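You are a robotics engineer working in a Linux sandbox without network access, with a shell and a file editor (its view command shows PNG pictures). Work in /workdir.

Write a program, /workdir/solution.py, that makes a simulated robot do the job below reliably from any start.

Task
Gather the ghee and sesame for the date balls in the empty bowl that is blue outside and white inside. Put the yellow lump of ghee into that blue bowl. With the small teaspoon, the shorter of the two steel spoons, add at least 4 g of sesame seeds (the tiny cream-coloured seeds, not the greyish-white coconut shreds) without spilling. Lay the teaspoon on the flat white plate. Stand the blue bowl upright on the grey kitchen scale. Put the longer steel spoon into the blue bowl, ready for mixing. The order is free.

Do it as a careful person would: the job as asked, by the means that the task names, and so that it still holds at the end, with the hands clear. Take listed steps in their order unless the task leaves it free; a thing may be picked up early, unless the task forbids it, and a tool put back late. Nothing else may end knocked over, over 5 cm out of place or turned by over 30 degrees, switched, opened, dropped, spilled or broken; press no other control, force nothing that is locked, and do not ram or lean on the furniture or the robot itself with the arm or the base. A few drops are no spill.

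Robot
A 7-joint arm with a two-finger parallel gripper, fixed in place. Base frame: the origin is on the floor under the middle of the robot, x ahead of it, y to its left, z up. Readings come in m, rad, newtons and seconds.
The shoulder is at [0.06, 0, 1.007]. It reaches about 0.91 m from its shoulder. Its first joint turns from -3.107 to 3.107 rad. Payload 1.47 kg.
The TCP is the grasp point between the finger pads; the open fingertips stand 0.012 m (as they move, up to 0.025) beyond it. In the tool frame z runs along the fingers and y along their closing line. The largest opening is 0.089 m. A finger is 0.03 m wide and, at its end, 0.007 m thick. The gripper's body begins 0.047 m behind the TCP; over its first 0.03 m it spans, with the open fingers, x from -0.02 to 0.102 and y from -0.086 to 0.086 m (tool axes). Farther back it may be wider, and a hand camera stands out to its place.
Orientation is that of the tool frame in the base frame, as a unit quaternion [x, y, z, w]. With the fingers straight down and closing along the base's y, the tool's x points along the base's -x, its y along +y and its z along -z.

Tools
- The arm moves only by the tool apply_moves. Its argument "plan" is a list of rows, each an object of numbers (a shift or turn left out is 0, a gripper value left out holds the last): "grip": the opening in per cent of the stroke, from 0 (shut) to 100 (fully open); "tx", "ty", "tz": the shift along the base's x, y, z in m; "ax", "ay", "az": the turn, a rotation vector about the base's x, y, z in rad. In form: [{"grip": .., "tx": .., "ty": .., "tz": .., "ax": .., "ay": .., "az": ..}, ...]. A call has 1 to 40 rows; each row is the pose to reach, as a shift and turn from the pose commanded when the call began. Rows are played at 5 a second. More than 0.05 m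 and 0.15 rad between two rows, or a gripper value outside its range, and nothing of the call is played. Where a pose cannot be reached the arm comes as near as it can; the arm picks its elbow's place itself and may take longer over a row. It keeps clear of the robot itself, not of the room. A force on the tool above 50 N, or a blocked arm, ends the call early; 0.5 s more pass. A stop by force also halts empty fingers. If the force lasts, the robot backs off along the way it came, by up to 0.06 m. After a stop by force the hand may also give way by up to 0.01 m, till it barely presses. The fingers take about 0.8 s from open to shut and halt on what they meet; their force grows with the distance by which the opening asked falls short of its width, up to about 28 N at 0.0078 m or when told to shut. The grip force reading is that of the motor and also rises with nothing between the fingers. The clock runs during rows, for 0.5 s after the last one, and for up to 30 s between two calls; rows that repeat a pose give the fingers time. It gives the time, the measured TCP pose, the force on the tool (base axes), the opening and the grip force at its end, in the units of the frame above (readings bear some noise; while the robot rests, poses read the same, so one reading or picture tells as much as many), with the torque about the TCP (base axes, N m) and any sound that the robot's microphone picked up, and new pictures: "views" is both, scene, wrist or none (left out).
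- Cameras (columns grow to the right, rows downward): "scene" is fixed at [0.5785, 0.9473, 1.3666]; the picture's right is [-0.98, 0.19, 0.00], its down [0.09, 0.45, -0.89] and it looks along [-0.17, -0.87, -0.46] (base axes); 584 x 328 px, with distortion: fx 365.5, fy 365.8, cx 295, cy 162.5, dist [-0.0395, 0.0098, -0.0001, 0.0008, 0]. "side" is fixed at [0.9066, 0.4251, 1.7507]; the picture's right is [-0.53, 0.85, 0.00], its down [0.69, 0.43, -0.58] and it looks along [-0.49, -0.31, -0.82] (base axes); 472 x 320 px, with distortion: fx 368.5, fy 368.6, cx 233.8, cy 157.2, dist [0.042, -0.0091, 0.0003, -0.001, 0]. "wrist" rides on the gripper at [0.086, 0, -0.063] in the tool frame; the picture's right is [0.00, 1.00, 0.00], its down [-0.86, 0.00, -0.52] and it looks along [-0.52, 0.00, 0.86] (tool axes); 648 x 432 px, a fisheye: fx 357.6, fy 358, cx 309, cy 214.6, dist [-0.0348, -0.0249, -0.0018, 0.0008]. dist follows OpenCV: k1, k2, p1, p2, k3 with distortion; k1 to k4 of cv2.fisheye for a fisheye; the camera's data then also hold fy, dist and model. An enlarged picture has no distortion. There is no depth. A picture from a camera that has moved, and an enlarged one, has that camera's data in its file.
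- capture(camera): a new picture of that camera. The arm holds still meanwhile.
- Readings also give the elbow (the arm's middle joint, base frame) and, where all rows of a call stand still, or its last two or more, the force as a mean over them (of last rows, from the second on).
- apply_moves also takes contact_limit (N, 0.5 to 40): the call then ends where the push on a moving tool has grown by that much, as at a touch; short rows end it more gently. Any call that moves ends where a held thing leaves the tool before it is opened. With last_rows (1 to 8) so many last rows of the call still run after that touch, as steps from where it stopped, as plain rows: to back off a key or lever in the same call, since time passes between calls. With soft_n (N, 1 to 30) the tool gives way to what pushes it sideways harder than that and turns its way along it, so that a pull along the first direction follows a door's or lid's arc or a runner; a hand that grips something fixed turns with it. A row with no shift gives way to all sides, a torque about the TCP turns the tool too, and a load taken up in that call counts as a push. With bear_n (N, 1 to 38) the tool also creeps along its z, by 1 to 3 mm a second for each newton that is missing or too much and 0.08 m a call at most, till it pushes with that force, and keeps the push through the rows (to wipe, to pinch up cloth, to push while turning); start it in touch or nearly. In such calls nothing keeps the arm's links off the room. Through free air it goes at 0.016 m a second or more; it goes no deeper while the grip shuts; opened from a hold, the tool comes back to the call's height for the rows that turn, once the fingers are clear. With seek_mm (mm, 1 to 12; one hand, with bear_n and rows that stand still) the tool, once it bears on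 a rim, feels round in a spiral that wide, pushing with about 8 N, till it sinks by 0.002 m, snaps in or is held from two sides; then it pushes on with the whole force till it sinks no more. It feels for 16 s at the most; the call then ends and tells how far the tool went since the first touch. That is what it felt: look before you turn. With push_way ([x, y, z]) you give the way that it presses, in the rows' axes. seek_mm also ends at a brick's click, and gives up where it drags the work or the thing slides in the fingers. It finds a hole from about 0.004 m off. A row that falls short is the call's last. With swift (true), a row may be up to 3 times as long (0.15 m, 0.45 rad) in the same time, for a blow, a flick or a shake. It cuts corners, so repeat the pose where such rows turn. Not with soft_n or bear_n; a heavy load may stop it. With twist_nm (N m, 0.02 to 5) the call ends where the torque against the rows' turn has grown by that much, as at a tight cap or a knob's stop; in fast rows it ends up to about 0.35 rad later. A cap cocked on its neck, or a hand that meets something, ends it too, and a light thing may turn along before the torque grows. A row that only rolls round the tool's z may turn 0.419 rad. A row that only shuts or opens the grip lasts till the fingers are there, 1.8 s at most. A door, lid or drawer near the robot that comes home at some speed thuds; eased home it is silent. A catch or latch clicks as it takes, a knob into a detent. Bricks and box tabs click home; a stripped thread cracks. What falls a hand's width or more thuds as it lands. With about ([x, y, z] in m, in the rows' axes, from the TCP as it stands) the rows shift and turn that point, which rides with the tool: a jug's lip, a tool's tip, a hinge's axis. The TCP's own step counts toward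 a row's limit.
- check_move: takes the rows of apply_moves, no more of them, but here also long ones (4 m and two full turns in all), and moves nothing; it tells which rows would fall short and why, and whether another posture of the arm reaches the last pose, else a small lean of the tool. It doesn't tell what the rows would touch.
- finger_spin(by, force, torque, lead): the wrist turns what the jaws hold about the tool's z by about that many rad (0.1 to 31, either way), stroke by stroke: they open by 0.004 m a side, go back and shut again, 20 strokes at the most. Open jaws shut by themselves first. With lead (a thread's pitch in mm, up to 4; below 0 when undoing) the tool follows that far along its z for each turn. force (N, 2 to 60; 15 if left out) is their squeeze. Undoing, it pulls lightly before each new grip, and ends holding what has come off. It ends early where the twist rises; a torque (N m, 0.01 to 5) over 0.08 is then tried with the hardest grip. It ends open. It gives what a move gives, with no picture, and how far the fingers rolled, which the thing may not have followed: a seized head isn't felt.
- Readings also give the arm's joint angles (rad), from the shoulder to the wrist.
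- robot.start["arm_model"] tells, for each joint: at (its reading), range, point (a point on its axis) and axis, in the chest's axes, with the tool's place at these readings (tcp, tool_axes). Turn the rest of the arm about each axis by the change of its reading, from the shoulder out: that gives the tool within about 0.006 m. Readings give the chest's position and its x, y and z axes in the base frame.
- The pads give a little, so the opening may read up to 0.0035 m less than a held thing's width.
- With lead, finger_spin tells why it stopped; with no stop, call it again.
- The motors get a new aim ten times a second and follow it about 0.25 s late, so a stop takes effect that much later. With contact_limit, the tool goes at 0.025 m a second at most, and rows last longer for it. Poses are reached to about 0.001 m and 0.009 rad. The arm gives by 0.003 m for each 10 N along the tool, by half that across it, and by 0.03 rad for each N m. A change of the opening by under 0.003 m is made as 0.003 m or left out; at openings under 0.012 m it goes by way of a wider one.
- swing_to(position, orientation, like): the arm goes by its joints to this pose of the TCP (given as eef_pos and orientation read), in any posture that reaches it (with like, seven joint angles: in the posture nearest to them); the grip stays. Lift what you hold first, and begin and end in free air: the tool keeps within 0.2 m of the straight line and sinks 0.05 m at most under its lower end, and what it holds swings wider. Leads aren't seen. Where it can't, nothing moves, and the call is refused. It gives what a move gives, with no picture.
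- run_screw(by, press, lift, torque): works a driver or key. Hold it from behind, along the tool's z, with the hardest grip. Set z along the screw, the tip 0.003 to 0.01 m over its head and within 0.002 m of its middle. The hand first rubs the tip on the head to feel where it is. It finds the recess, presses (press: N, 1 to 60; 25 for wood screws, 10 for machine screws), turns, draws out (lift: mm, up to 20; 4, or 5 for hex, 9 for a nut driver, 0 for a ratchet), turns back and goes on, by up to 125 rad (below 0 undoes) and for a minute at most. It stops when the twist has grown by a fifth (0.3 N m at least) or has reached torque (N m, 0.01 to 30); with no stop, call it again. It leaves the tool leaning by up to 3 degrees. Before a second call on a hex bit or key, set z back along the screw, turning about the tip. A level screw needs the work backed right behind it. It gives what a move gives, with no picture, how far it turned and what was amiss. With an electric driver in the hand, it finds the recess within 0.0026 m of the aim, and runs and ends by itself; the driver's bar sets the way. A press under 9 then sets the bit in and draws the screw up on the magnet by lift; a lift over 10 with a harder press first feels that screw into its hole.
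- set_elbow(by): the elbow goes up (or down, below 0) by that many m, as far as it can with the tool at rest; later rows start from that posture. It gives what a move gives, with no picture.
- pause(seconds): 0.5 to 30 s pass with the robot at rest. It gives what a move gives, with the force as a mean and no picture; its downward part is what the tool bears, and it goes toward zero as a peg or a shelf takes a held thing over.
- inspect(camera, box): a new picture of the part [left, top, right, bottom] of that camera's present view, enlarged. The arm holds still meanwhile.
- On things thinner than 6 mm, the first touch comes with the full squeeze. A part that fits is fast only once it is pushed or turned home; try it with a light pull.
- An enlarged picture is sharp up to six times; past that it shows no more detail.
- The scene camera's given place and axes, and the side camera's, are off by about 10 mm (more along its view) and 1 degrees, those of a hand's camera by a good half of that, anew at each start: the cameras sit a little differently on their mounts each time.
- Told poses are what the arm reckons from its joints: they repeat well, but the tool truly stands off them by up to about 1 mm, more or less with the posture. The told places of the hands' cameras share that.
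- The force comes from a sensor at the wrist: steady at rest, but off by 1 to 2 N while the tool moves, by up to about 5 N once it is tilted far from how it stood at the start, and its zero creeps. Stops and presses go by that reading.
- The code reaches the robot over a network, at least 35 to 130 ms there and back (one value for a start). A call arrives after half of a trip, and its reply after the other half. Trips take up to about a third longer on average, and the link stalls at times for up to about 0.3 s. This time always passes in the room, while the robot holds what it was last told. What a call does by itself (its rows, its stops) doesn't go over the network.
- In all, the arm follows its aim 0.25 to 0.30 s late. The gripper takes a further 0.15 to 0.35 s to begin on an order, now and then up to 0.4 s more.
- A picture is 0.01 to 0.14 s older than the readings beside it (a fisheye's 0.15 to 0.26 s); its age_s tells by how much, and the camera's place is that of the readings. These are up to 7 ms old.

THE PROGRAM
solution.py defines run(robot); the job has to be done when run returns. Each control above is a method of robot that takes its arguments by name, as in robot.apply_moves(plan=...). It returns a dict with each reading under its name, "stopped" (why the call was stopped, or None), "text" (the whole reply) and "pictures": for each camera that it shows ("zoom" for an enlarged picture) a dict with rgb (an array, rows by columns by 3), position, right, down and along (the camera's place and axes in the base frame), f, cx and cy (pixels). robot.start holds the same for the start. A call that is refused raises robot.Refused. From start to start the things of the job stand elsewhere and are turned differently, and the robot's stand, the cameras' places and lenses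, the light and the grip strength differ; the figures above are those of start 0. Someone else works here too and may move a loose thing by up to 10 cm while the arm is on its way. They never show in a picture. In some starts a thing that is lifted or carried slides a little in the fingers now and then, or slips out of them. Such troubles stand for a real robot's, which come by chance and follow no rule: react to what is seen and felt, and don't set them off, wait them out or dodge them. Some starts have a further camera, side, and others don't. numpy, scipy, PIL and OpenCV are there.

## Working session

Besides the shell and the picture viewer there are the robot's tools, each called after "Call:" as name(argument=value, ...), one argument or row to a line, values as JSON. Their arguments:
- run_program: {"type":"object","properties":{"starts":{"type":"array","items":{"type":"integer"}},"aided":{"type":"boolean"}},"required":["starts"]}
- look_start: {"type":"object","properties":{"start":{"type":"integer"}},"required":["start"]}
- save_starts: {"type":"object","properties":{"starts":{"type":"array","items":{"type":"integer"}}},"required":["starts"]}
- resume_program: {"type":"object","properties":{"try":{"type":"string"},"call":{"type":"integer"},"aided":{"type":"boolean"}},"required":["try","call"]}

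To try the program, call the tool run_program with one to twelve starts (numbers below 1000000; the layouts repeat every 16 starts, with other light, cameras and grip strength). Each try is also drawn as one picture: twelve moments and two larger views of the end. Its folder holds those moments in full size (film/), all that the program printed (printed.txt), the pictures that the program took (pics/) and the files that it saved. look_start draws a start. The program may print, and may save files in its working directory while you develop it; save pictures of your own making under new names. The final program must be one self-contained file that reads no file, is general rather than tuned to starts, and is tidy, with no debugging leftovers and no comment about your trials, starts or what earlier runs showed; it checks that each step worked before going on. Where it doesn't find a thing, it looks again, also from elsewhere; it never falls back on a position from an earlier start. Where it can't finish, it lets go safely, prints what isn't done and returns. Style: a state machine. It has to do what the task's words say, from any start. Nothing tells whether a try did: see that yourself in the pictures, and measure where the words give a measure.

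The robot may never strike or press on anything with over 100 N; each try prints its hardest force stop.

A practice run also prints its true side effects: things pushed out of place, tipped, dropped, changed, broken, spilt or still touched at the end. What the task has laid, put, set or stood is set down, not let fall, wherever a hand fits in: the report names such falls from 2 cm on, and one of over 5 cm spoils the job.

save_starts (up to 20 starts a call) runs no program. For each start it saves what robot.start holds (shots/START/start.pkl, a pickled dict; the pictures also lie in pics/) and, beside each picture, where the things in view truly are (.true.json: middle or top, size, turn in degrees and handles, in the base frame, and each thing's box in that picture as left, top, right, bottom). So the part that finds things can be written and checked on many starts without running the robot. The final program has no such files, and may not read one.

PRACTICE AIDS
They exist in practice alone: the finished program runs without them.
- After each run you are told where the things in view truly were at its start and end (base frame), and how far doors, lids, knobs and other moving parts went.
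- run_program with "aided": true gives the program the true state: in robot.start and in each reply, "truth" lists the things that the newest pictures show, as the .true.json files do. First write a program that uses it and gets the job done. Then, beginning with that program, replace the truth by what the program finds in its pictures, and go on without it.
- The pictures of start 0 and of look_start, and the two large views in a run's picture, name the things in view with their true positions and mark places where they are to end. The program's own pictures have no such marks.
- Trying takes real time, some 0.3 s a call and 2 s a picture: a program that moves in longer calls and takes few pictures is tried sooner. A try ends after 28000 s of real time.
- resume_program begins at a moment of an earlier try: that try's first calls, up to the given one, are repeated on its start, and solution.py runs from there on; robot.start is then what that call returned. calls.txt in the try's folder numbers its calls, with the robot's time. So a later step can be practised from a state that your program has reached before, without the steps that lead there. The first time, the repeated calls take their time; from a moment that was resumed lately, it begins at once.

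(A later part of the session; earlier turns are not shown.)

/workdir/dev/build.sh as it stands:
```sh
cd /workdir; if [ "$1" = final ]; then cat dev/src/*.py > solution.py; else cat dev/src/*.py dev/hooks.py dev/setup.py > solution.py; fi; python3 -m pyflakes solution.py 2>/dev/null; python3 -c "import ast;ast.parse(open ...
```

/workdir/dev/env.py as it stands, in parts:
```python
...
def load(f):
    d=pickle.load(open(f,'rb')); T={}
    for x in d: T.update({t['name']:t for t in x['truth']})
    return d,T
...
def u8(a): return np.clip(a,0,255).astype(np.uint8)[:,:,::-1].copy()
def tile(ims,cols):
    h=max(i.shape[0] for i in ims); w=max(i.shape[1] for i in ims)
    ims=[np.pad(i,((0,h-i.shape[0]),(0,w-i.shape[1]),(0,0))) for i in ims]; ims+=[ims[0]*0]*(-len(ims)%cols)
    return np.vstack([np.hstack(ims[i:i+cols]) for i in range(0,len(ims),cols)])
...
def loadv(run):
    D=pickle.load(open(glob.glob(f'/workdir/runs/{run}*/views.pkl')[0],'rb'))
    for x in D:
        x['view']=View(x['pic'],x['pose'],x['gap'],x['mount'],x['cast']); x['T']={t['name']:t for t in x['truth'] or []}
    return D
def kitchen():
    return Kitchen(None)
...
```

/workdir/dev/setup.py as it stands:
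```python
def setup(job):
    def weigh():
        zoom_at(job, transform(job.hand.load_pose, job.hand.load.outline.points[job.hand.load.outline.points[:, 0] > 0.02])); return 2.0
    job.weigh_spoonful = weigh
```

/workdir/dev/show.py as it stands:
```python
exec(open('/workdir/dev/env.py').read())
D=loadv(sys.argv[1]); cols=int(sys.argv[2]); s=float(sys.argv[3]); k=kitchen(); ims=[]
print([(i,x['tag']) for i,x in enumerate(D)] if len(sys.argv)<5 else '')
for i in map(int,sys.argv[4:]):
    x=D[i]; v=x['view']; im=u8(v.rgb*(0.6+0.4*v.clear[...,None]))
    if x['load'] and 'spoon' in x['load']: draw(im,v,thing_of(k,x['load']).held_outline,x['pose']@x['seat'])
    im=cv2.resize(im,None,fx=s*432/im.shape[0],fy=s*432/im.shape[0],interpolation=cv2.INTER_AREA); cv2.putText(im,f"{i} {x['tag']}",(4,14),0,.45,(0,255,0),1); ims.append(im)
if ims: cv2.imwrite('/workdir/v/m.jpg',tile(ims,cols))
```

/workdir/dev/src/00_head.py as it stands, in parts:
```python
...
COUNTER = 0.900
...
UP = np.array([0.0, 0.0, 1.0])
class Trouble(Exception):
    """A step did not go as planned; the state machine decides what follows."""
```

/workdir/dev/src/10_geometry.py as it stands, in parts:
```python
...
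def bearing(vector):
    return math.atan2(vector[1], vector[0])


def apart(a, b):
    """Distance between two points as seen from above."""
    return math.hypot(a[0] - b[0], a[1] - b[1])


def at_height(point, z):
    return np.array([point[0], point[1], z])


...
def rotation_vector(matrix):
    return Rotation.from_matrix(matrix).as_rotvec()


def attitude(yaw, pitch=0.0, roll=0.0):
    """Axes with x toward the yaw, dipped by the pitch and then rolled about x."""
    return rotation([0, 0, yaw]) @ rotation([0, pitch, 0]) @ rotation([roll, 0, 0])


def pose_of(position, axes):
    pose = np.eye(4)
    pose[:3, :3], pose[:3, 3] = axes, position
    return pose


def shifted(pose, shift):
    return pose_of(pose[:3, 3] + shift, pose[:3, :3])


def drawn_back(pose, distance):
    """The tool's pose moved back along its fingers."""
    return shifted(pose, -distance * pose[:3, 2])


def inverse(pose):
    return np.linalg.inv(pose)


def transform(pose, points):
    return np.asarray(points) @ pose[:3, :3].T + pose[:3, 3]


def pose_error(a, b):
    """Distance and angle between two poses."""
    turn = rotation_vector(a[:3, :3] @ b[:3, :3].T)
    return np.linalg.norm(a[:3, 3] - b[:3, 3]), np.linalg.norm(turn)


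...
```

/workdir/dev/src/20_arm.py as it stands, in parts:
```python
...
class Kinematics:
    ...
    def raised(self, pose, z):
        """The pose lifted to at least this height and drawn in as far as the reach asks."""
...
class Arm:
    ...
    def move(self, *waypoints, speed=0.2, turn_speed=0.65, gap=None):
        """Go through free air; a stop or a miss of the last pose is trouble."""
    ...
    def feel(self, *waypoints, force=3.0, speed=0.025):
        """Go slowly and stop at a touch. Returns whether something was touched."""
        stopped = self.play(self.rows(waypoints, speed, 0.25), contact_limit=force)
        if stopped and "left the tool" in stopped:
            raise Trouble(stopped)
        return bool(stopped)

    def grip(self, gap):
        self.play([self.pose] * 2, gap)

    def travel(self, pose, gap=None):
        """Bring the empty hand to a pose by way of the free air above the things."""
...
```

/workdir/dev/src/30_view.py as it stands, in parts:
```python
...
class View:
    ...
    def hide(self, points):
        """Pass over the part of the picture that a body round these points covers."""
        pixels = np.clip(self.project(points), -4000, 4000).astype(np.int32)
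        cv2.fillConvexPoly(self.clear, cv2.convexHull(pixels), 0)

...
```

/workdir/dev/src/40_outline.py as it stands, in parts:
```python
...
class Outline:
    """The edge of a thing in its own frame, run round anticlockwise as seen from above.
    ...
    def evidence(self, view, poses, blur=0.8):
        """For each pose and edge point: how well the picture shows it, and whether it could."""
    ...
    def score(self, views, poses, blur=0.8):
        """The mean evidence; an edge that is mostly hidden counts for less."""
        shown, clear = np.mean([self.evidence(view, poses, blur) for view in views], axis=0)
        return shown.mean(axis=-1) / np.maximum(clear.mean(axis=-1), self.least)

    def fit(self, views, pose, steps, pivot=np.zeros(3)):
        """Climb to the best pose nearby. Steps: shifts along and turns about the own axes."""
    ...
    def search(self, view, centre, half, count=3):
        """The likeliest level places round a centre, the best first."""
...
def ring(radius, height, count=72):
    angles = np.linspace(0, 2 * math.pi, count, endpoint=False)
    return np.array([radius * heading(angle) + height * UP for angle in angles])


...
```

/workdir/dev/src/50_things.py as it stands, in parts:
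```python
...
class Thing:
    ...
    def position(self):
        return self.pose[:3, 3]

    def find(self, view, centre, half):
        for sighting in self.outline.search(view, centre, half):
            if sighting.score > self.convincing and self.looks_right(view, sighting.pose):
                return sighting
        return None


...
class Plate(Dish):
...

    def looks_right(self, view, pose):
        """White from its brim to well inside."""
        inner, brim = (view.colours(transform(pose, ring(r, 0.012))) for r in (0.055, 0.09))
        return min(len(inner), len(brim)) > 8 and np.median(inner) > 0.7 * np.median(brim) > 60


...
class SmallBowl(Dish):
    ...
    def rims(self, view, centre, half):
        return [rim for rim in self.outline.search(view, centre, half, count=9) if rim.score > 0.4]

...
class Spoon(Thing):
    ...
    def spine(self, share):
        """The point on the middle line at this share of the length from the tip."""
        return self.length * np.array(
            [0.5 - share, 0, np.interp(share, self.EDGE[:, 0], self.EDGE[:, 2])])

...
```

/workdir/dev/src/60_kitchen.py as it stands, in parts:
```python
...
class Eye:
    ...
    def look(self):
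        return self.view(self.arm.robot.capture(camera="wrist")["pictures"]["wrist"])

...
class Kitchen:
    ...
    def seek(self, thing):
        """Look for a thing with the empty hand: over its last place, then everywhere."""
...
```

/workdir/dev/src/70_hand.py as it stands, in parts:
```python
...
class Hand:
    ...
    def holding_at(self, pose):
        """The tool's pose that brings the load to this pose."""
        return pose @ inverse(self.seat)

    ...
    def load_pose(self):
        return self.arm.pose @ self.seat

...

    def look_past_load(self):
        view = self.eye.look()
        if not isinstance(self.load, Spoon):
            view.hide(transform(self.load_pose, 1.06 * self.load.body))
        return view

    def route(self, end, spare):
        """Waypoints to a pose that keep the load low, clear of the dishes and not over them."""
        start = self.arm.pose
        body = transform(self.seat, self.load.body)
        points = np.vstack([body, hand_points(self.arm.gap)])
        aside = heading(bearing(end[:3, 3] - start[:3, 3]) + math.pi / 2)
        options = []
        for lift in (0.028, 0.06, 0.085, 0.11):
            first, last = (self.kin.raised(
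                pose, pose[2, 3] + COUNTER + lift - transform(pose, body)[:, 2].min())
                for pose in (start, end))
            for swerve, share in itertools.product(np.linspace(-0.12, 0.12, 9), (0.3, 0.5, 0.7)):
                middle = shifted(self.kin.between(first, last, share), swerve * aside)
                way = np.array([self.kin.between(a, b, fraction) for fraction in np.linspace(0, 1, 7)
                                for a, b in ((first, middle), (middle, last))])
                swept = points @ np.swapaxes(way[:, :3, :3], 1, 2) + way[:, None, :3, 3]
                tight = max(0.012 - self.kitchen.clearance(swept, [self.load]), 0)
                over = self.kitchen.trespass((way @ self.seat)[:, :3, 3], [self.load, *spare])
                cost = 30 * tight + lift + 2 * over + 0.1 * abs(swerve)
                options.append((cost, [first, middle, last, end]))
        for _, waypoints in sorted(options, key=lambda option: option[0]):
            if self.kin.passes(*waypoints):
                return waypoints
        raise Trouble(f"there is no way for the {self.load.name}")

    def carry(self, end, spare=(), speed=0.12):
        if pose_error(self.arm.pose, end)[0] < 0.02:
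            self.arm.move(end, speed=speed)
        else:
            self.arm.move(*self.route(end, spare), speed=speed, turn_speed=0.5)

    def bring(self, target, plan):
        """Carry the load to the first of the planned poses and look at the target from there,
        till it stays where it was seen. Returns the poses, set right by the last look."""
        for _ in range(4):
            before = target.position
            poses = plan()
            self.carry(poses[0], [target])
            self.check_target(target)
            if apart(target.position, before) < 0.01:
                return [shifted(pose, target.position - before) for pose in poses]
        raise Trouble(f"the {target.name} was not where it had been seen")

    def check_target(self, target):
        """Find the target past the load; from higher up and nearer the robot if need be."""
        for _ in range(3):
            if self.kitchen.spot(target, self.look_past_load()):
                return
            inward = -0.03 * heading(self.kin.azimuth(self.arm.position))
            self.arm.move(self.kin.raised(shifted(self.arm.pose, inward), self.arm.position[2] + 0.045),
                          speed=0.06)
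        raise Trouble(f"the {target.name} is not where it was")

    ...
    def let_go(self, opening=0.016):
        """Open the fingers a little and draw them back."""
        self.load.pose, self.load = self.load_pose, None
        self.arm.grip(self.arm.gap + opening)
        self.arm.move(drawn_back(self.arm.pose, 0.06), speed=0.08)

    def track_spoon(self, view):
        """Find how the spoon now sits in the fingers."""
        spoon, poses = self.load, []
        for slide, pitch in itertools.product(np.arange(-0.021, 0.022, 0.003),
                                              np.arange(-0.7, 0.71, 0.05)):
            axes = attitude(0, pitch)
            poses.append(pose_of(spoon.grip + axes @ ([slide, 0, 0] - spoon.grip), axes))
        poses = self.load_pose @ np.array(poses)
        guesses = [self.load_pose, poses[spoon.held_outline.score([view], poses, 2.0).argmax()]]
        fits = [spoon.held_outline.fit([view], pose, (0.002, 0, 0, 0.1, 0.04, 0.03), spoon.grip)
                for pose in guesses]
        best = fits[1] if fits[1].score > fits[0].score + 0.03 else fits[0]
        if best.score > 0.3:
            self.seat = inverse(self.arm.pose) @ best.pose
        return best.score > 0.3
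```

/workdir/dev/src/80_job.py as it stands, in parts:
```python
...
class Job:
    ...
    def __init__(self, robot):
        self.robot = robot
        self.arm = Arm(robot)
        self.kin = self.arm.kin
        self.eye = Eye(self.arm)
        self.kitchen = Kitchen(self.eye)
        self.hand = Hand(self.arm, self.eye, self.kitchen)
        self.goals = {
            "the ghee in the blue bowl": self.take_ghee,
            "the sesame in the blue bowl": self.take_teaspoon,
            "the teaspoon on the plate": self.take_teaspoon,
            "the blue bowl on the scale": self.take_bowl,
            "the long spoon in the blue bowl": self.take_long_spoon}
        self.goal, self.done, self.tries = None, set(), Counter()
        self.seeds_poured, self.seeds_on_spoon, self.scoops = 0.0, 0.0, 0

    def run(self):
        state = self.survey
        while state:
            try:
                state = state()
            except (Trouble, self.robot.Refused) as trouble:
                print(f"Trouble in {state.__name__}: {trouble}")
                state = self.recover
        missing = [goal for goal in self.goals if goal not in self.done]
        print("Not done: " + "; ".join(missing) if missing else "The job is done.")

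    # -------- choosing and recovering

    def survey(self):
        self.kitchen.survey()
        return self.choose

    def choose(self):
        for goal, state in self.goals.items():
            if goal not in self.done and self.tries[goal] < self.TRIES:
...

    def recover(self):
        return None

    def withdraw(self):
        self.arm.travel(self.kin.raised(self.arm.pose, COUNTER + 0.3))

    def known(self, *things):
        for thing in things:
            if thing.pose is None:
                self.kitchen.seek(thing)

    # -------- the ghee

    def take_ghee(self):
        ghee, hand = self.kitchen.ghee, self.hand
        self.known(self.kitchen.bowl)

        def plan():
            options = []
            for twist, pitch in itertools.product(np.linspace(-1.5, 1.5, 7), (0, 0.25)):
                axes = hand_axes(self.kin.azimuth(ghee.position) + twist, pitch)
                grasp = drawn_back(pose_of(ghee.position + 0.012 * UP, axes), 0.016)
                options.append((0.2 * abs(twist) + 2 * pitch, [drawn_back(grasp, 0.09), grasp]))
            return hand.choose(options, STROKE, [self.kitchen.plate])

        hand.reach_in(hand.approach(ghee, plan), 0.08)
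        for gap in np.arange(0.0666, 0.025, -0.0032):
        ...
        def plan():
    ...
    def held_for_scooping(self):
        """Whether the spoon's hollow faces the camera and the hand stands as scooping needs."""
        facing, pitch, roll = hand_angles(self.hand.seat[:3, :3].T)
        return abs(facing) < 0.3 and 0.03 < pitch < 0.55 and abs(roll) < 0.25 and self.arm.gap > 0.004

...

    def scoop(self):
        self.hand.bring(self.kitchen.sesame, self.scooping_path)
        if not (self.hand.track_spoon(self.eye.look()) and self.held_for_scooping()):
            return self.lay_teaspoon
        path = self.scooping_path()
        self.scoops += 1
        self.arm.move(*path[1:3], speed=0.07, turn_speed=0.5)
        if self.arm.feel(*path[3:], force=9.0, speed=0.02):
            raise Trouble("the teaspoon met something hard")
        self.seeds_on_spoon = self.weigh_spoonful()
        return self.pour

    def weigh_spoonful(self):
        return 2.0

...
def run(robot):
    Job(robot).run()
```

View /workdir/v/m.jpg

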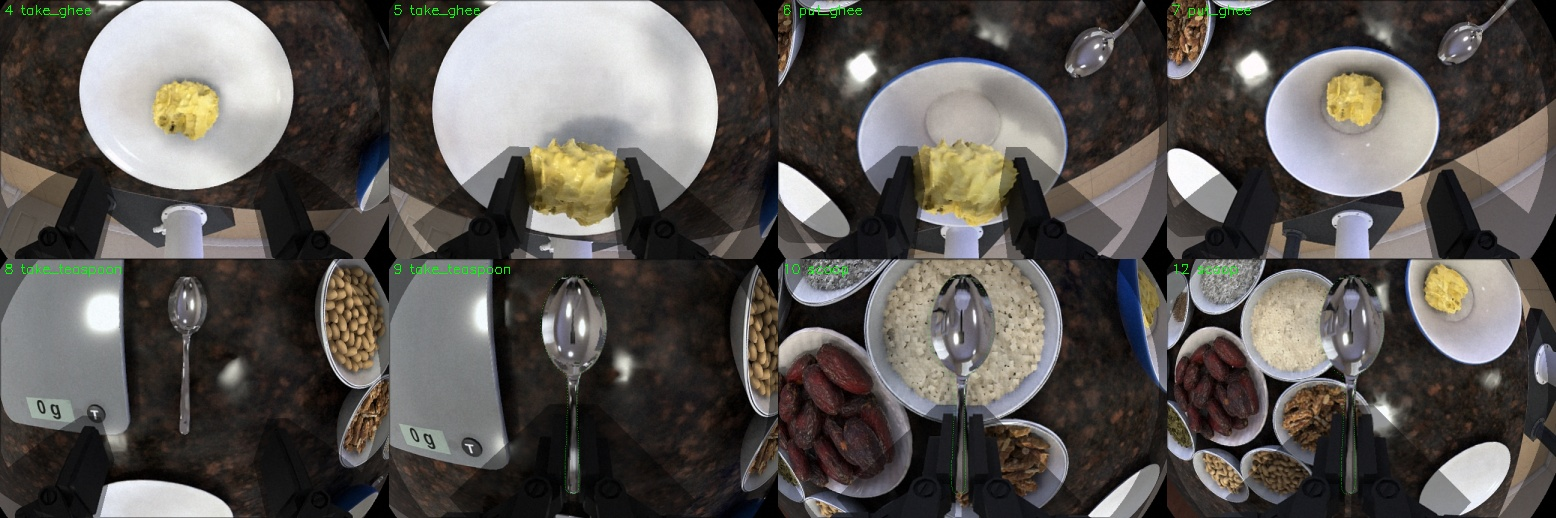

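```bash
cd /workdir && python3 - <<'E'
def sub(f,a,b,n=1):
    s=open(f).read(); assert a in s,(f,a); open(f,'w').write(s.replace(a,b,n))
def between(f,a,b,new):
    s=open(f).read(); i=s.index(a); j=s.index(b,i) if b else len(s); open(f,'w').write(s[:i]+new+s[j:])
T='dev/src/50_things.py'; H='dev/src/70_hand.py'; J='dev/src/80_job.py'
sub(T,'''    def find(self, view, centre, half):
        for sighting in self.outline''','''    def hide_in(self, view, pose):
        view.hide(transform(pose, 1.06 * self.body))

    def find(self, view, centre, half):
        for sighting in self.outline''')
sub(T,'''    def looks_right(self, view, pose):
        """Of a steel's''','''    def hide_in(self, view, pose):
        in_head = self.outline.points[:, 0] > self.spine(0.33)[0]
        for part in (in_head, ~in_head):
            view.hide(transform(pose, self.outline.points[part] * [1.03, 1.2, 1]))

    def looks_right(self, view, pose):
        """Of a steel's''')
between(H,'    def look_past_load','    def route','''    def look_past_load(self):
        """A view with the load blanked out, after a check of how a spoon sits."""
        view = self.eye.look()
        if isinstance(self.load, Spoon):
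            self.track_spoon(view)
        self.load.hide_in(view, self.load_pose)
        return view

''')
between(H,'    def bring','    def check_target','''    def bring(self, target, plan):
        """Carry the load to the first of the planned poses and look at the target from there,
        till both stay as they were seen. Returns the poses, set right by the last look."""
        for _ in range(4):
            place, seat = target.position, self.seat
            poses = plan()
            self.carry(poses[0], [target])
            self.check_target(target)
            if apart(target.position, place) < 0.01 and pose_error(self.seat, seat)[1] < 0.1:
                return [shifted(self.holding_at(pose @ seat), target.position - place)
                        for pose in poses]
        raise Trouble(f"the {target.name} was not where it had been seen")

''')
between(H,'    def track_spoon',None,'''    def track_spoon(self, view):
        """Find how the spoon now sits in the fingers. Returns whether it shows there."""
        spoon, outline, slides = self.load, self.load.held_outline, []
        for slide, pitch in itertools.product(np.arange(-0.021, 0.022, 0.003),
                                              np.arange(-0.7, 0.71, 0.05)):
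            axes = attitude(0, pitch)
            slides.append(pose_of(spoon.grip + axes @ ([slide, 0, 0] - spoon.grip), axes))
        slides = self.load_pose @ np.array(slides)
        best = outline.fit([view], self.load_pose, (0.002, 0, 0, 0, 0.04, 0.03), spoon.grip)
        for roll in (0, 0.15):
            guess = best.pose if roll else slides[outline.score([view], slides, 2.0).argmax()]
            rival = outline.fit([view], guess, (0.002, 0, 0, roll, 0.04, 0.03), spoon.grip)
            if rival.score > best.score + 0.05:
                best = rival
        if best.score > 0.3:
            self.seat = inverse(self.arm.pose) @ best.pose
        return best.score > 0.3

    def holds_load(self):
        if isinstance(self.load, Ghee):
            return bool(self.load.find(self.eye.look(), self.load_pose[:3, 3], 0.02))
        return self.load is not None and self.arm.gap > 0.0012

    def put_back(self):
        """Set the load down where it was taken."""
        self.carry(self.kin.raised(self.origin, self.origin[2, 3] + 0.03))
        self.arm.move(shifted(self.origin, 0.015 * UP), speed=0.06)
        self.put_down_here()

    def put_down_here(self):
        depth = transform(self.load_pose, self.load.body)[:, 2].min() - COUNTER + 0.005
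        self.arm.feel(shifted(self.arm.pose, -depth * UP), force=3.0)
        self.let_go()

    def come_free(self):
        """Take the empty hand up and away; a lost load is to be looked for below it."""
        if self.load:
            self.load.pose = pose_of(at_height(self.load_pose[:3, 3], COUNTER), np.eye(3))
        self.load = None
        self.arm.grip(max(self.arm.gap + 0.012, 0.02))
        self.arm.move(drawn_back(self.arm.pose, 0.06), speed=0.08)


''')
between(J,'    def scoop(self)','    def weigh_spoonful','''    def scoop(self):
        path = self.hand.bring(self.kitchen.sesame, self.scooping_path)
        if not self.held_for_scooping():
            return self.lay_teaspoon
        self.scoops += 1
        self.arm.move(*path[:3], speed=0.07, turn_speed=0.5)
        if self.arm.feel(*path[3:], force=9.0, speed=0.02):
            raise Trouble("the teaspoon met something hard")
        self.seeds_on_spoon = self.weigh_spoonful()
        return self.pour

''')
between(J,'    def run(self)','    # -------- choosing','''    def run(self):
        state = self.survey
        while state:
            try:
                state = state()
            except (Trouble, self.robot.Refused) as trouble:
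                print(f"Trouble in {state.__name__}: {trouble}")
                self.troubles.append(state)
                if state == self.give_up:
                    break
                state = self.give_up if self.troubles[-3:] == [self.recover] * 3 else self.recover
        missing = [goal for goal in self.goals if goal not in self.done]
        print("Not done: " + "; ".join(missing) if missing else "The job is done.")

''')
between(J,'    def recover(self)','    def known','''    def recover(self):
        """With the load still in hand try the step again, else put it back and start afresh."""
        hand, failed = self.hand, self.troubles[-1]
        if not hand.holds_load():
            lost, self.seeds_on_spoon = hand.load, 0.0
            hand.come_free()
            if lost:
                self.kitchen.seek(lost)
            return self.choose
        self.arm.move(self.kin.raised(self.arm.pose, self.arm.position[2] + 0.03), speed=0.06)
        carrying = (self.put_ghee, self.scoop, self.pour, self.lay_teaspoon, self.put_bowl,
                    self.put_long_spoon)
        if failed in carrying and self.troubles.count(failed) % 3:
            return failed
        hand.put_back()
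        return self.choose

    def give_up(self):
        if self.hand.holds_load():
            self.hand.put_down_here()
        return self.withdraw()

    def withdraw(self):
        self.arm.travel(self.kin.raised(self.arm.pose, COUNTER + 0.3))

''')
sub(J,"self.goal, self.done, self.tries = None, set(), Counter()","self.goal, self.done, self.tries, self.troubles = None, set(), Counter(), []")
E
cat > dev/t5.py <<'E'
exec(open('/workdir/dev/env.py').read())
D=loadv('012_start107'); k=kitchen(); sp=k.teaspoon; seat=D[10]['seat']
for i in (9,10,11,12):
    x=D[i]; v=x['view']; P=x['pose']@seat
    print([round(sp.held_outline.fit([v],P@pose_of(sp.grip-attitude(0,0,r)@sp.grip,attitude(0,0,r)),(0.002,0,0,0,0.04,0.03),sp.grip).score,2) for r in np.arange(-.4,.41,.1)])
    sp.hide_in(v,P); print(k.sesame.find(v,np.array([.65,.25,.9]),.13), [round(r.score,2) for r in k.sesame.rims(v,np.array([.65,.25,.9]),.13)]) if i==10 else 0
E
python3 dev/t5.py; bash dev/build.sh
```

```text
[0.32, 0.43, 0.51, 0.52, 0.6, 0.55, 0.42, 0.35, 0.35]
[0.37, 0.35, 0.27, 0.33, 0.3, 0.36, 0.32, 0.32, 0.27]
None [0.74, 0.64, 0.6]
[0.36, 0.38, 0.44, 0.38, 0.37, 0.36, 0.42, 0.33, 0.28]
[0.32, 0.38, 0.34, 0.4, 0.43, 0.46, 0.38, 0.32, 0.25]
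```

Call:
run_program(
  starts=[107],
  aided=true,
)

```text
start 107: the program ran to its end; ended at 791 s after 455 calls; force stops 0; side effects: none; picture: runs/013_start107/film.png
truly, at the start (base frame, m): ghee lump middle [0.284, 0.354, 0.919]; cereal bowl middle [0.511, 0.125, 0.934], turned 140.0 degrees; teaspoon middle [0.449, 0.499, 0.907], turned 49.0 degrees; sesame bowl middle [0.653, 0.249, 0.925], turned -45.0 degrees; side plate middle [0.283, 0.354, 0.91], turned -45.0 degrees; kitchen scale pan top [0.39, 0.632, 0.918], turned -41.0 degrees; spoon middle [0.67, 0.007, 0.909], turned 149.0 degrees; kitchen scale tare button middle [0.363, 0.518, 0.919], slid to -0.0 (shut 0.0, open 0.002); walnut piece middle [0.539, 0.354, 0.932], turned -19.0 degrees; kitchen scale middle [0.378, 0.619, 0.909], turned -41.0 degrees; walnut piece middle [0.544, 0.338, 0.929], turned -42.0 degrees; walnut piece middle [0.557, 0.353, 0.927], turned -20.0 degrees; walnut half middle [0.561, 0.325, 0.933], turned -46.0 degrees; walnut half middle [0.562, 0.307, 0.93], turned -54.0 degrees; walnut piece middle [0.579, 0.375, 0.931], turned -45.0 degrees; walnut piece middle [0.578, 0.341, 0.929], turned -52.0 degrees
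truly, at the end (base frame, m): ghee lump middle [0.395, 0.638, 0.939]; cereal bowl middle [0.384, 0.627, 0.952], turned -171.0 degrees; teaspoon middle [0.284, 0.353, 0.913], turned -33.0 degrees; sesame bowl middle [0.653, 0.249, 0.925], turned -45.0 degrees; side plate middle [0.283, 0.354, 0.91], turned -45.0 degrees; kitchen scale pan top [0.39, 0.632, 0.918], turned -41.0 degrees; spoon middle [0.402, 0.665, 0.975], turned -117.0 degrees; kitchen scale tare button middle [0.363, 0.518, 0.919], slid to -0.0 (shut 0.0, open 0.002); kitchen scale middle [0.378, 0.619, 0.909], turned -41.0 degrees; walnut piece middle [0.539, 0.354, 0.932], turned -19.0 degrees; walnut piece middle [0.544, 0.338, 0.929], turned -42.0 degrees; walnut piece middle [0.557, 0.353, 0.927], turned -20.0 degrees; walnut piece middle [0.568, 0.363, 0.927], turned -46.0 degrees; walnut piece middle [0.543, 0.311, 0.93], turned -34.0 degrees; walnut piece middle [0.579, 0.375, 0.931], turned -45.0 degrees; pistachio bowl middle [0.596, 0.449, 0.925], turned -45.0 degrees
truly, parts that move: kitchen scale tare button slides from 0 (shut) to 2 (open) mm: -0 at the start, -0 to -0 on the way, -0 at the end; pulse key slides from 0 (shut) to 2 (open) mm: -0 at the start, -0 to -0 on the way, -0 at the end
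Trouble in scoop: the sesame is not where it was
Trouble in scoop: the sesame is not where it was
Trouble in scoop: the sesame is not where it was
Trouble in take_teaspoon: the fingers missed the teaspoon
Trouble in scoop: the sesame is not where it was
Trouble in scoop: the sesame is not where it was
Trouble in scoop: the sesame was not where it had been seen
Trouble in scoop: the sesame is not where it was
Trouble in scoop: the sesame is not where it was
Trouble in scoop: the sesame is not where it was
Trouble in lay_teaspoon: the teaspoon is not on the plate
Trouble in take_teaspoon: the teaspoon was not where it had been seen
Trouble in take_teaspoon: the teaspoon was not where it had been seen
Trouble in take_teaspoon: the teaspoon was not where it had been seen
Trouble in take_teaspoon: the teaspoon was not where it had been seen
Trouble in take_teaspoon: the teaspoon was not where it had been seen
Trouble in take_teaspoon: the teaspoon was not where it had been seen
Not done: the teaspoon on the plate
tries [1, 5, 6, 1, 1] scoops 3 seeds 6.0
```

```bash
cd /workdir && cut -c1-170 runs/013_start107/log.txt | grep -v "apply_moves\|swing_to" | sed -n '30,$p' | awk '/pic/{p=$2;next}{print p,$0}' | head -75
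```

```text
 take_teaspoon 58.5
8    sight teaspoon (0.68, [0.447, 0.497, 0.9]) err [-0.002, -0.002, 0.0] yaw 49/49.0 tilt 0/0
9    track True 0.6 moved [-0.0, 0.0, -0.0] [0.0, -0.02, -0.004] angles [0.003, 0.13, -0.0] err [-0.002, -0.002, 0.0] yaw 49/49.0 tilt 1/0
9 scoop 72.3
10    track True 0.33 moved [0.0, -0.0, -0.0] [-0.0, 0.012, -0.015] angles [0.018, 0.142, -0.0] err [-0.001, 0.003, -0.001] yaw -64/-63.0 tilt 3/3
10    sight sesame None 
11    track True 0.4 moved [0.0, 0.0, -0.0] [-0.0, 0.003, -0.004] angles [0.022, 0.145, -0.0] err [-0.001, 0.002, -0.0] yaw -64/-63.0 tilt 3/3
11    sight sesame None 
12    track True 0.43 moved [-0.001, -0.0, -0.0] [0.0, -0.01, 0.0] angles [0.022, 0.135, 0.0] err [-0.001, 0.003, -0.0] yaw -64/-63.0 tilt 4/3
12    sight sesame (np.float32(0.41), [0.652, 0.249, 0.9]) err [-0.001, -0.0, 0.0] yaw 0/-45.0 tilt 0/0
14 pour 94.1
15    track False 0.17 moved [-0.0, -0.0, -0.0] [-0.0, -0.0, 0.0] angles [0.022, 0.135, 0.0] err [-0.001, 0.002, -0.0] yaw -63/-62.0 tilt 4/3
15    sight blue bowl (0.76, [0.51, 0.127, 0.9]) err [-0.001, 0.001, 0.0] yaw 0/141.0 tilt 0/0
15 scoop 107.2
16    track True 0.35 moved [0.001, 0.0, -0.0] [0.0, 0.012, 0.002] angles [0.02, 0.147, -0.0] err [-0.001, 0.002, -0.0] yaw -63/-62.0 tilt 3/3
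16    sight sesame (np.float32(0.6), [0.652, 0.249, 0.9]) err [-0.001, 0.0, 0.0] yaw 0/-45.0 tilt 0/0
18 pour 119.7
19    track True 0.31 moved [0.002, 0.0, -0.0] [0.0, -0.088, -0.004] angles [0.024, 0.059, 0.002] err [-0.001, -0.0, 0.0] yaw -63/-62.0 tilt 9/4
19    sight blue bowl (0.73, [0.51, 0.127, 0.9]) err [-0.001, 0.001, 0.0] yaw 0/141.0 tilt 0/0
19 scoop 132.9
20    track True 0.31 moved [-0.002, 0.0, 0.0] [0.0, 0.098, 0.0] angles [0.024, 0.157, -0.001] err [-0.002, 0.002, -0.001] yaw -63/-62.0 tilt 1/2
20    sight sesame None 
21    track True 0.35 moved [0.0, 0.0, -0.0] [-0.0, -0.008, 0.002] angles [0.022, 0.149, -0.001] err [-0.001, 0.002, -0.0] yaw -63/-62.0 tilt 1/2
21    sight sesame None 
22    track True 0.38 moved [-0.0, 0.0, -0.0] [0.0, 0.01, -0.006] angles [0.028, 0.16, -0.001] err [-0.001, 0.003, -0.0] yaw -63/-62.0 tilt 2/2
22    sight sesame None 
22 TROUBLE the sesame is not where it was
22 recover 143.9
22 scoop 145.7
23    track False 0.25 moved [0.0, 0.0, 0.0] [0.0, -0.0, -0.0] angles [0.028, 0.16, -0.001] err [-0.001, 0.003, -0.001] yaw -63/-62.0 tilt 4/4
23    sight sesame None 
24    track True 0.35 moved [0.001, -0.0, -0.0] [0.0, 0.013, 0.006] angles [0.022, 0.172, -0.001] err [-0.001, 0.002, -0.0] yaw -63/-62.0 tilt 3/4
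24    sight sesame None 
25    track True 0.38 moved [-0.0, -0.0, -0.0] [0.0, -0.032, -0.002] angles [0.024, 0.14, -0.001] err [-0.001, 0.002, -0.0] yaw -63/-62.0 tilt 5/4
25    sight sesame None 
25 TROUBLE the sesame is not where it was
25 recover 156.9
25 scoop 158.7
26    track True 0.32 moved [0.0, -0.0, -0.0] [0.0, 0.008, 0.004] angles [0.02, 0.148, -0.001] err [-0.0, 0.002, -0.001] yaw -63/-62.0 tilt 4/3
26    sight sesame None 
27    track True 0.35 moved [-0.0, -0.0, -0.0] [-0.0, 0.015, 0.0] angles [0.02, 0.163, -0.001] err [-0.001, 0.001, -0.001] yaw -63/-62.0 tilt 3/3
27    sight sesame None 
28    track True 0.4 moved [0.0, -0.0, 0.0] [-0.0, -0.027, -0.004] angles [0.024, 0.136, -0.001] err [-0.001, 0.002, -0.0] yaw -63/-62.0 tilt 4/3
28    sight sesame None 
28 TROUBLE the sesame is not where it was
28 recover 169.6
28 take_teaspoon 184.2
29    sight teaspoon (0.65, [0.447, 0.497, 0.9]) err [-0.003, -0.001, 0.0] yaw 49/49.0 tilt 0/5
29 TROUBLE the fingers missed the teaspoon
29 recover 196.8
29 take_teaspoon 200.5
30    sight teaspoon (0.7, [0.436, 0.408, 0.9]) err [-0.002, -0.002, 0.0] yaw 50/50.0 tilt 0/5
31    sight teaspoon (0.66, [0.436, 0.408, 0.9]) err [-0.002, -0.002, 0.0] yaw 50/50.0 tilt 0/5
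32    track True 0.63 moved [0.0, 0.0, 0.0] [0.0, -0.008, -0.004] angles [0.005, 0.144, -0.007] err [-0.002, -0.001, 0.0] yaw 50/50.0 tilt 1/2
32 scoop 219.8
33    track True 0.32 moved [0.0, 0.0, -0.0] [-0.0, -0.002, -0.017] angles [0.021, 0.142, -0.006] err [-0.001, 0.002, 0.0] yaw -64/-63.0 tilt 4/4
33    sight sesame None 
34    track True 0.33 moved [0.001, 0.0, -0.0] [0.0, -0.01, -0.007] angles [0.029, 0.132, -0.006] err [-0.0, 0.002, -0.0] yaw -64/-63.0 tilt 5/4
34    sight sesame None 
35    track True 0.42 moved [-0.001, 0.0, 0.0] [0.0, 0.02, 0.006] angles [0.023, 0.152, -0.007] err [-0.001, 0.002, -0.0] yaw -64/-63.0 tilt 3/4
35    sight sesame None 
35 TROUBLE the sesame is not where it was
35 recover 233.6
35 scoop 235.4
36    track True 0.36 moved [0.0, -0.0, -0.0] [0.14, -0.003, -0.0] angles [0.044, 0.144, -0.148] err [-0.001, 0.003, -0.0] yaw -63/-62.0 tilt 9/4
36    sight sesame None 
37    track True 0.37 moved [-0.0, 0.0, -0.0] [0.0, -0.007, -0.004] angles [0.048, 0.137, -0.147] err [-0.001, 0.002, 0.0] yaw -64/-62.0 tilt 9/4
37    sight sesame None 
38    track True 0.36 moved [0.0, -0.0, 0.0] [0.0, -0.01, -0.004] angles [0.052, 0.127, -0.147] err [-0.001, 0.003, -0.0] yaw -64/-62.0 tilt 9/4
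38    sight sesame None 
38 TROUBLE the sesame is not where it was
38 recover 246.2
38 scoop 248.0
39    track True 0.35 moved [0.0, -0.0, 0.0] [-0.0, 0.02, 0.026] angles [0.026, 0.147, -0.147] err [0.0, -0.001, -0.0] yaw 110/110.0 tilt 3/6
39    sight sesame (np.float32(0.61), [0.524, 0.137, 0.9]) err [-0.129, -0.112, 0.0] yaw 0/-45.0 tilt 0/0
```

```bash
cd /workdir && cut -c1-170 runs/013_start107/log.txt | grep -v "apply_moves\|swing_to" | awk '/pic/{p=$2;next}{print p,$0}' | awk '/lay_teaspoon/{f=1} f' | (head -14; echo ...; tail -16); python3 dev/show.py 013_start107 3 0.8 10 11 14 15 19 20
```

```text
60 lay_teaspoon 412.7
61    track True 0.48 moved [-0.001, -0.0, -0.0] [-0.0, -0.008, -0.017] angles [0.022, 0.142, -0.076] err [-0.002, 0.002, -0.0] yaw -35/-34.0 tilt 0/0
61    sight plate None 
62    track True 0.54 moved [0.001, -0.0, 0.0] [0.13, -0.018, -0.001] angles [0.04, 0.12, -0.207] err [-0.002, 0.002, 0.0] yaw -35/-34.0 tilt 8/0
62    sight plate None 
63    track True 0.55 moved [-0.0, -0.0, -0.0] [-0.0, 0.0, 0.0] angles [0.04, 0.12, -0.207] err [-0.002, 0.002, 0.0] yaw -35/-34.0 tilt 8/0
63    sight plate (0.81, [0.281, 0.355, 0.9]) err [-0.002, 0.001, 0.0] yaw 0/-45.0 tilt 0/0
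64    track True 0.52 moved [0.0, -0.0, 0.0] [-0.0, -0.003, -0.0] angles [0.04, 0.117, -0.207] err [-0.002, 0.002, 0.0] yaw -33/-32.0 tilt 1/8
64    sight plate None 
65    track True 0.54 moved [-0.0, 0.0, 0.0] [-0.0, -0.002, 0.004] angles [0.036, 0.115, -0.207] err [-0.002, 0.001, 0.001] yaw -33/-32.0 tilt 0/8
65    sight plate (0.59, [0.281, 0.354, 0.9]) err [-0.002, -0.0, 0.0] yaw 0/-45.0 tilt 0/0
66    sight teaspoon None 
66 TROUBLE the teaspoon is not on the plate
66 recover 439.9
...
```

View /workdir/v/m.jpg

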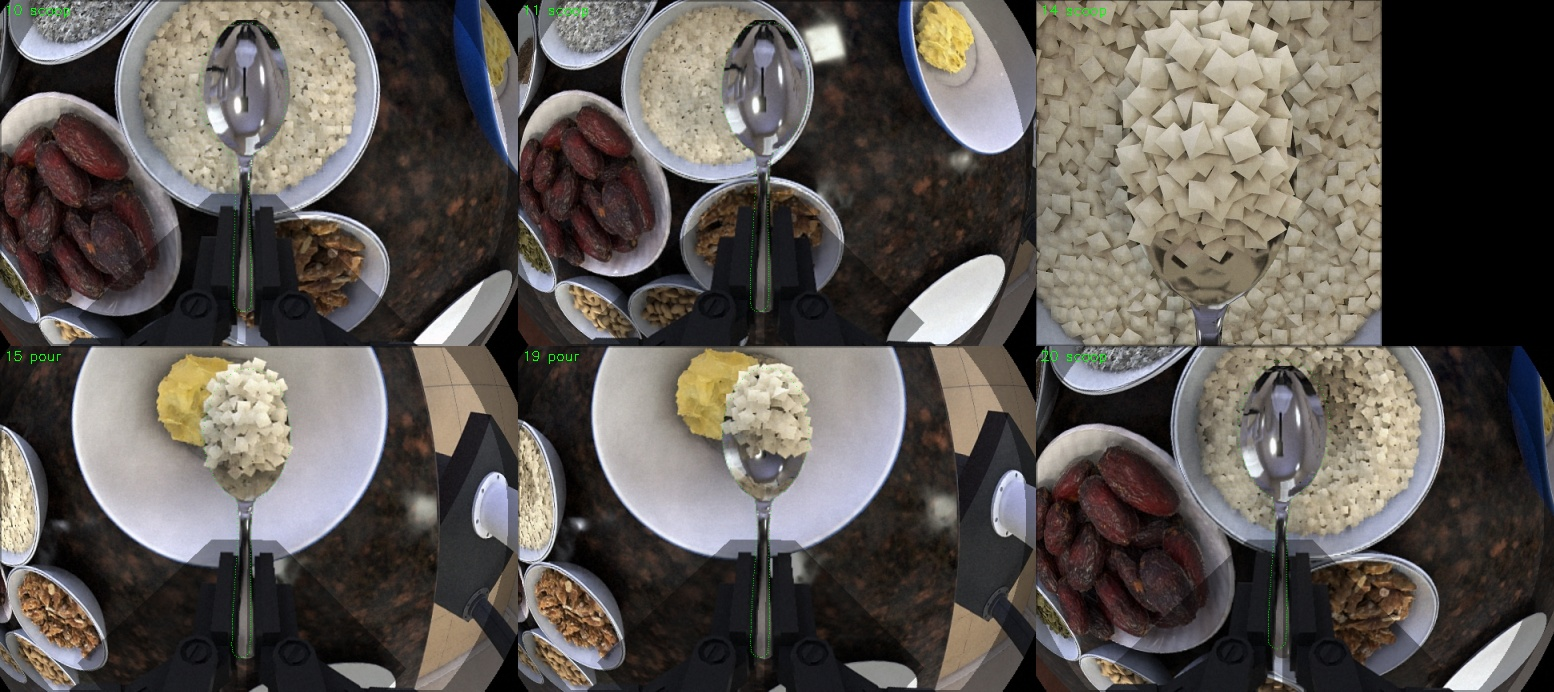

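```bash
cd /workdir && python3 dev/show.py 013_start107 4 0.6 61 64 66 67 68 69 70 71; python3 dev/show.py 013_start107 4 1 | tr -d "' " | tail -c 700
```

```text
,take_teaspoon),(89,take_teaspoon),(90,take_teaspoon),(91,take_teaspoon),(92,take_teaspoon),(93,take_teaspoon),(94,take_teaspoon),(95,take_teaspoon),(96,take_teaspoon),(97,take_teaspoon),(98,take_teaspoon),(99,take_teaspoon),(100,take_teaspoon),(101,take_teaspoon),(102,take_teaspoon),(103,take_teaspoon),(104,take_teaspoon),(105,take_teaspoon),(106,take_teaspoon),(107,take_teaspoon),(108,take_teaspoon),(109,take_teaspoon),(110,take_teaspoon),(111,take_teaspoon),(112,take_teaspoon),(113,take_teaspoon),(114,take_teaspoon),(115,take_bowl),(116,put_bowl),(117,put_bowl),(118,take_long_spoon),(119,take_long_spoon),(120,put_long_spoon),(121,put_long_spoon),(122,display),(123,display),(124,display)]
```

View /workdir/v/m.jpg

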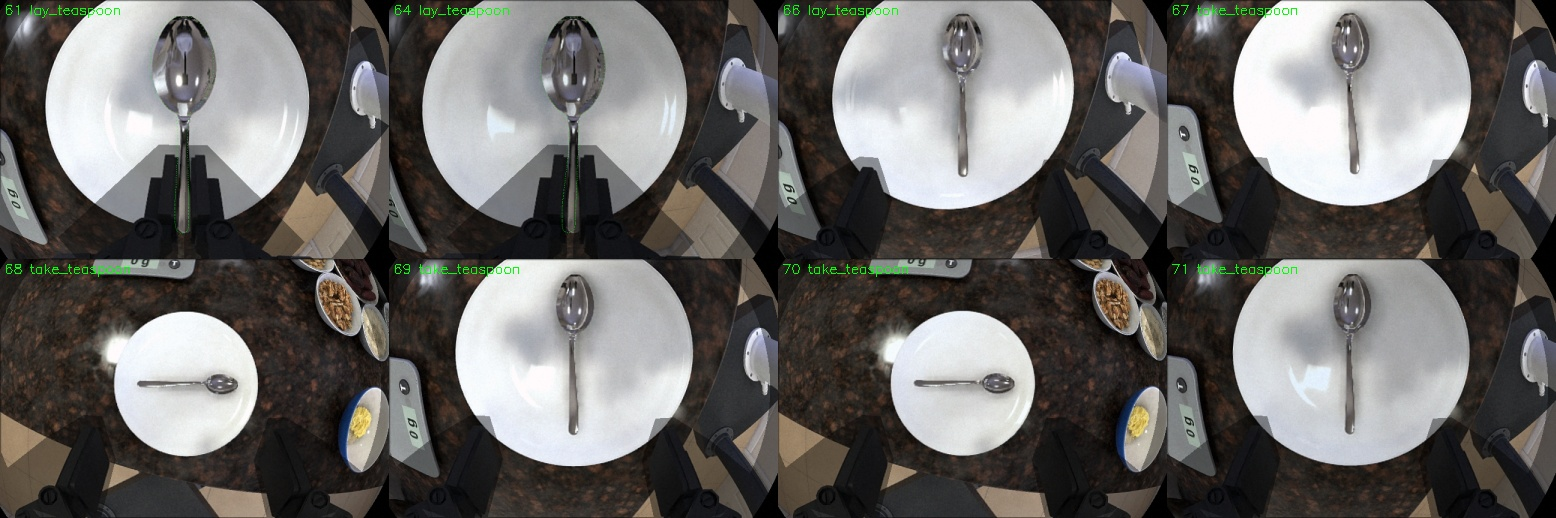

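```bash
cd /workdir && cat > dev/t6.py <<'E'
exec(open('/workdir/dev/env.py').read())
D=loadv('013_start107'); k=kitchen(); sp=k.teaspoon; c=np.array([.284,.353,.905])
for i in (66,67,68,69):
    v=D[i]['view']; F=sp.outline.search(v,c,.06); print(i,[(round(f.score,2),f.pose[:2,3].round(3),sp.looks_right(v,f.pose)) for f in F[:2]], D[i]['T']['teaspoon'])
    f=sp.outline.fit([v],F[0].pose,(.002,.002,.003,.1,.03,.03)); print('  6dof',f.score,f.pose[:3,3],rotation_vector(attitude(bearing(f.pose[:3,0])).T@f.pose[:3,:3]))
for i in (61,64):
    v=D[i]['view']; F=k.plate.outline.search(v,c*[1,1,0]+.9*UP,.13); print(i,[(round(f.score,2),k.plate.looks_right(v,f.pose)) for f in F])
    sh,cl=k.plate.outline.evidence(v,F[0].pose); print((sh/np.maximum(cl,.01))[::3].round(1),cl.mean())
    for r in (.097,.0985,.0995,.101):
        print(r,[round(Outline(ring(r,h),least=.4).fit([v],F[0].pose,(.002,.002,0,0,0,0)).score,2) for h in (.013,.016,.019,.022)])
E
python3 dev/t6.py; python3 - <<'E'
import cv2
from PIL import Image
exec(open('/workdir/dev/env.py').read())
D=loadv('013_start107')
ims=[cv2.resize(u8(255*(D[i]['view'].rgb[216:]/255)**.5),None,fx=1.2,fy=1.2) for i in (61,66)]+[cv2.resize(u8(D[i]['view'].rgb*(0.6+0.4*D[i]['view'].clear[...,None])),None,fx=.6,fy=.6,interpolation=cv2.INTER_AREA) for i in (115,116,117,118,119,120,121)]+[cv2.imread('runs/013_start107/display.png')]
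cv2.imwrite('v/m.jpg',np.vstack([tile(ims[:2],2)[:,:1556],tile(ims[2:],4)[:,:1556]]))
E
```

```text
66 [(0.39, array([0.281, 0.353]), np.True_), (0.29, array([0.272, 0.359]), np.True_)] {'name': 'teaspoon', 'centre': [0.284, 0.353, 0.913], 'size': [0.14, 0.029, 0.014], 'yaw': -33.0, 'tilt': 13, 'foot_top_z': [0.903, 0.924], 'handles': [[0.267, 0.363, 0.913]]}
  6dof 0.47798999423023464 [0.2807 0.3519 0.9065] [-0.2876 -0.0063 -0.0009]
67 [(0.44, array([0.282, 0.354]), np.True_), (0.38, array([0.273, 0.36 ]), np.True_)] {'name': 'teaspoon', 'centre': [0.284, 0.353, 0.913], 'size': [0.14, 0.029, 0.014], 'yaw': -33.0, 'tilt': 13, 'foot_top_z': [0.903, 0.924], 'handles': [[0.267, 0.363, 0.913]]}
  6dof 0.5406563011331781 [0.2809 0.3521 0.9068] [-0.2758 -0.0043 -0.0006]
68 [(0.52, array([0.283, 0.353]), np.True_), (0.37, array([0.274, 0.358]), np.True_)] {'name': 'teaspoon', 'centre': [0.284, 0.353, 0.913], 'size': [0.14, 0.029, 0.014], 'yaw': -33.0, 'tilt': 13, 'foot_top_z': [0.903, 0.924], 'handles': [[0.267, 0.363, 0.913]]}
  6dof 0.5548063854360589 [0.2802 0.3516 0.9107] [-0.3195 -0.1207 -0.0195]
69 [(0.44, array([0.281, 0.354]), np.True_), (0.35, array([0.267, 0.363]), np.True_)] {'name': 'teaspoon', 'centre': [0.284, 0.353, 0.913], 'size': [0.14, 0.029, 0.014], 'yaw': -33.0, 'tilt': 13, 'foot_top_z': [0.903, 0.924], 'handles': [[0.267, 0.363, 0.913]]}
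  6dof 0.5654955680780778 [0.2804 0.3518 0.907 ] [-0.336  -0.0173 -0.0029]
61 [(0.5, np.True_), (0.18, np.False_), (0.11, np.False_)]
[ 0.9  0.7  0.1  0.1  0.1  0.1  0.   0.1  0.   0.1  0.1  0.  -0.  -0.  -0.  -0.  -0.5 -0.  -0.   0.   0.   0.   0.5  0.7  0.8  0.8  0.8  0.9  0.9  0.9  0.9  0.9  0.9
  0.8  0.   0.   0.   0.   0.   0. ] 0.59375
0.097 [0.15, 0.39, 0.43, 0.46]
0.0985 [0.37, 0.41, 0.36, 0.82]
0.0995 [0.39, 0.44, 0.5, 0.87]
0.101 [0.42, 0.46, 0.85, 0.45]
64 [(0.5, np.True_), (0.16, np.False_), (0.12, np.False_)]
[ 0.9  0.9  0.9  0.9  0.9  0.9  0.9  0.8  0.8  0.8  0.8  0.8  0.   0.   0.  -0.   0.   0.  -0.  -0.   0.   0.   0.2  0.2  0.2  0.1  0.1 -0.   0.1  0.1  0.2  0.2  0.2
  0.2  0.   0.   0.   0.   0.   0. ] 0.59170735
0.097 [0.35, 0.34, 0.43, 0.48]
0.0985 [0.33, 0.44, 0.36, 0.85]
0.0995 [0.37, 0.44, 0.51, 0.85]
0.101 [0.43, 0.38, 0.86, 0.39]
```

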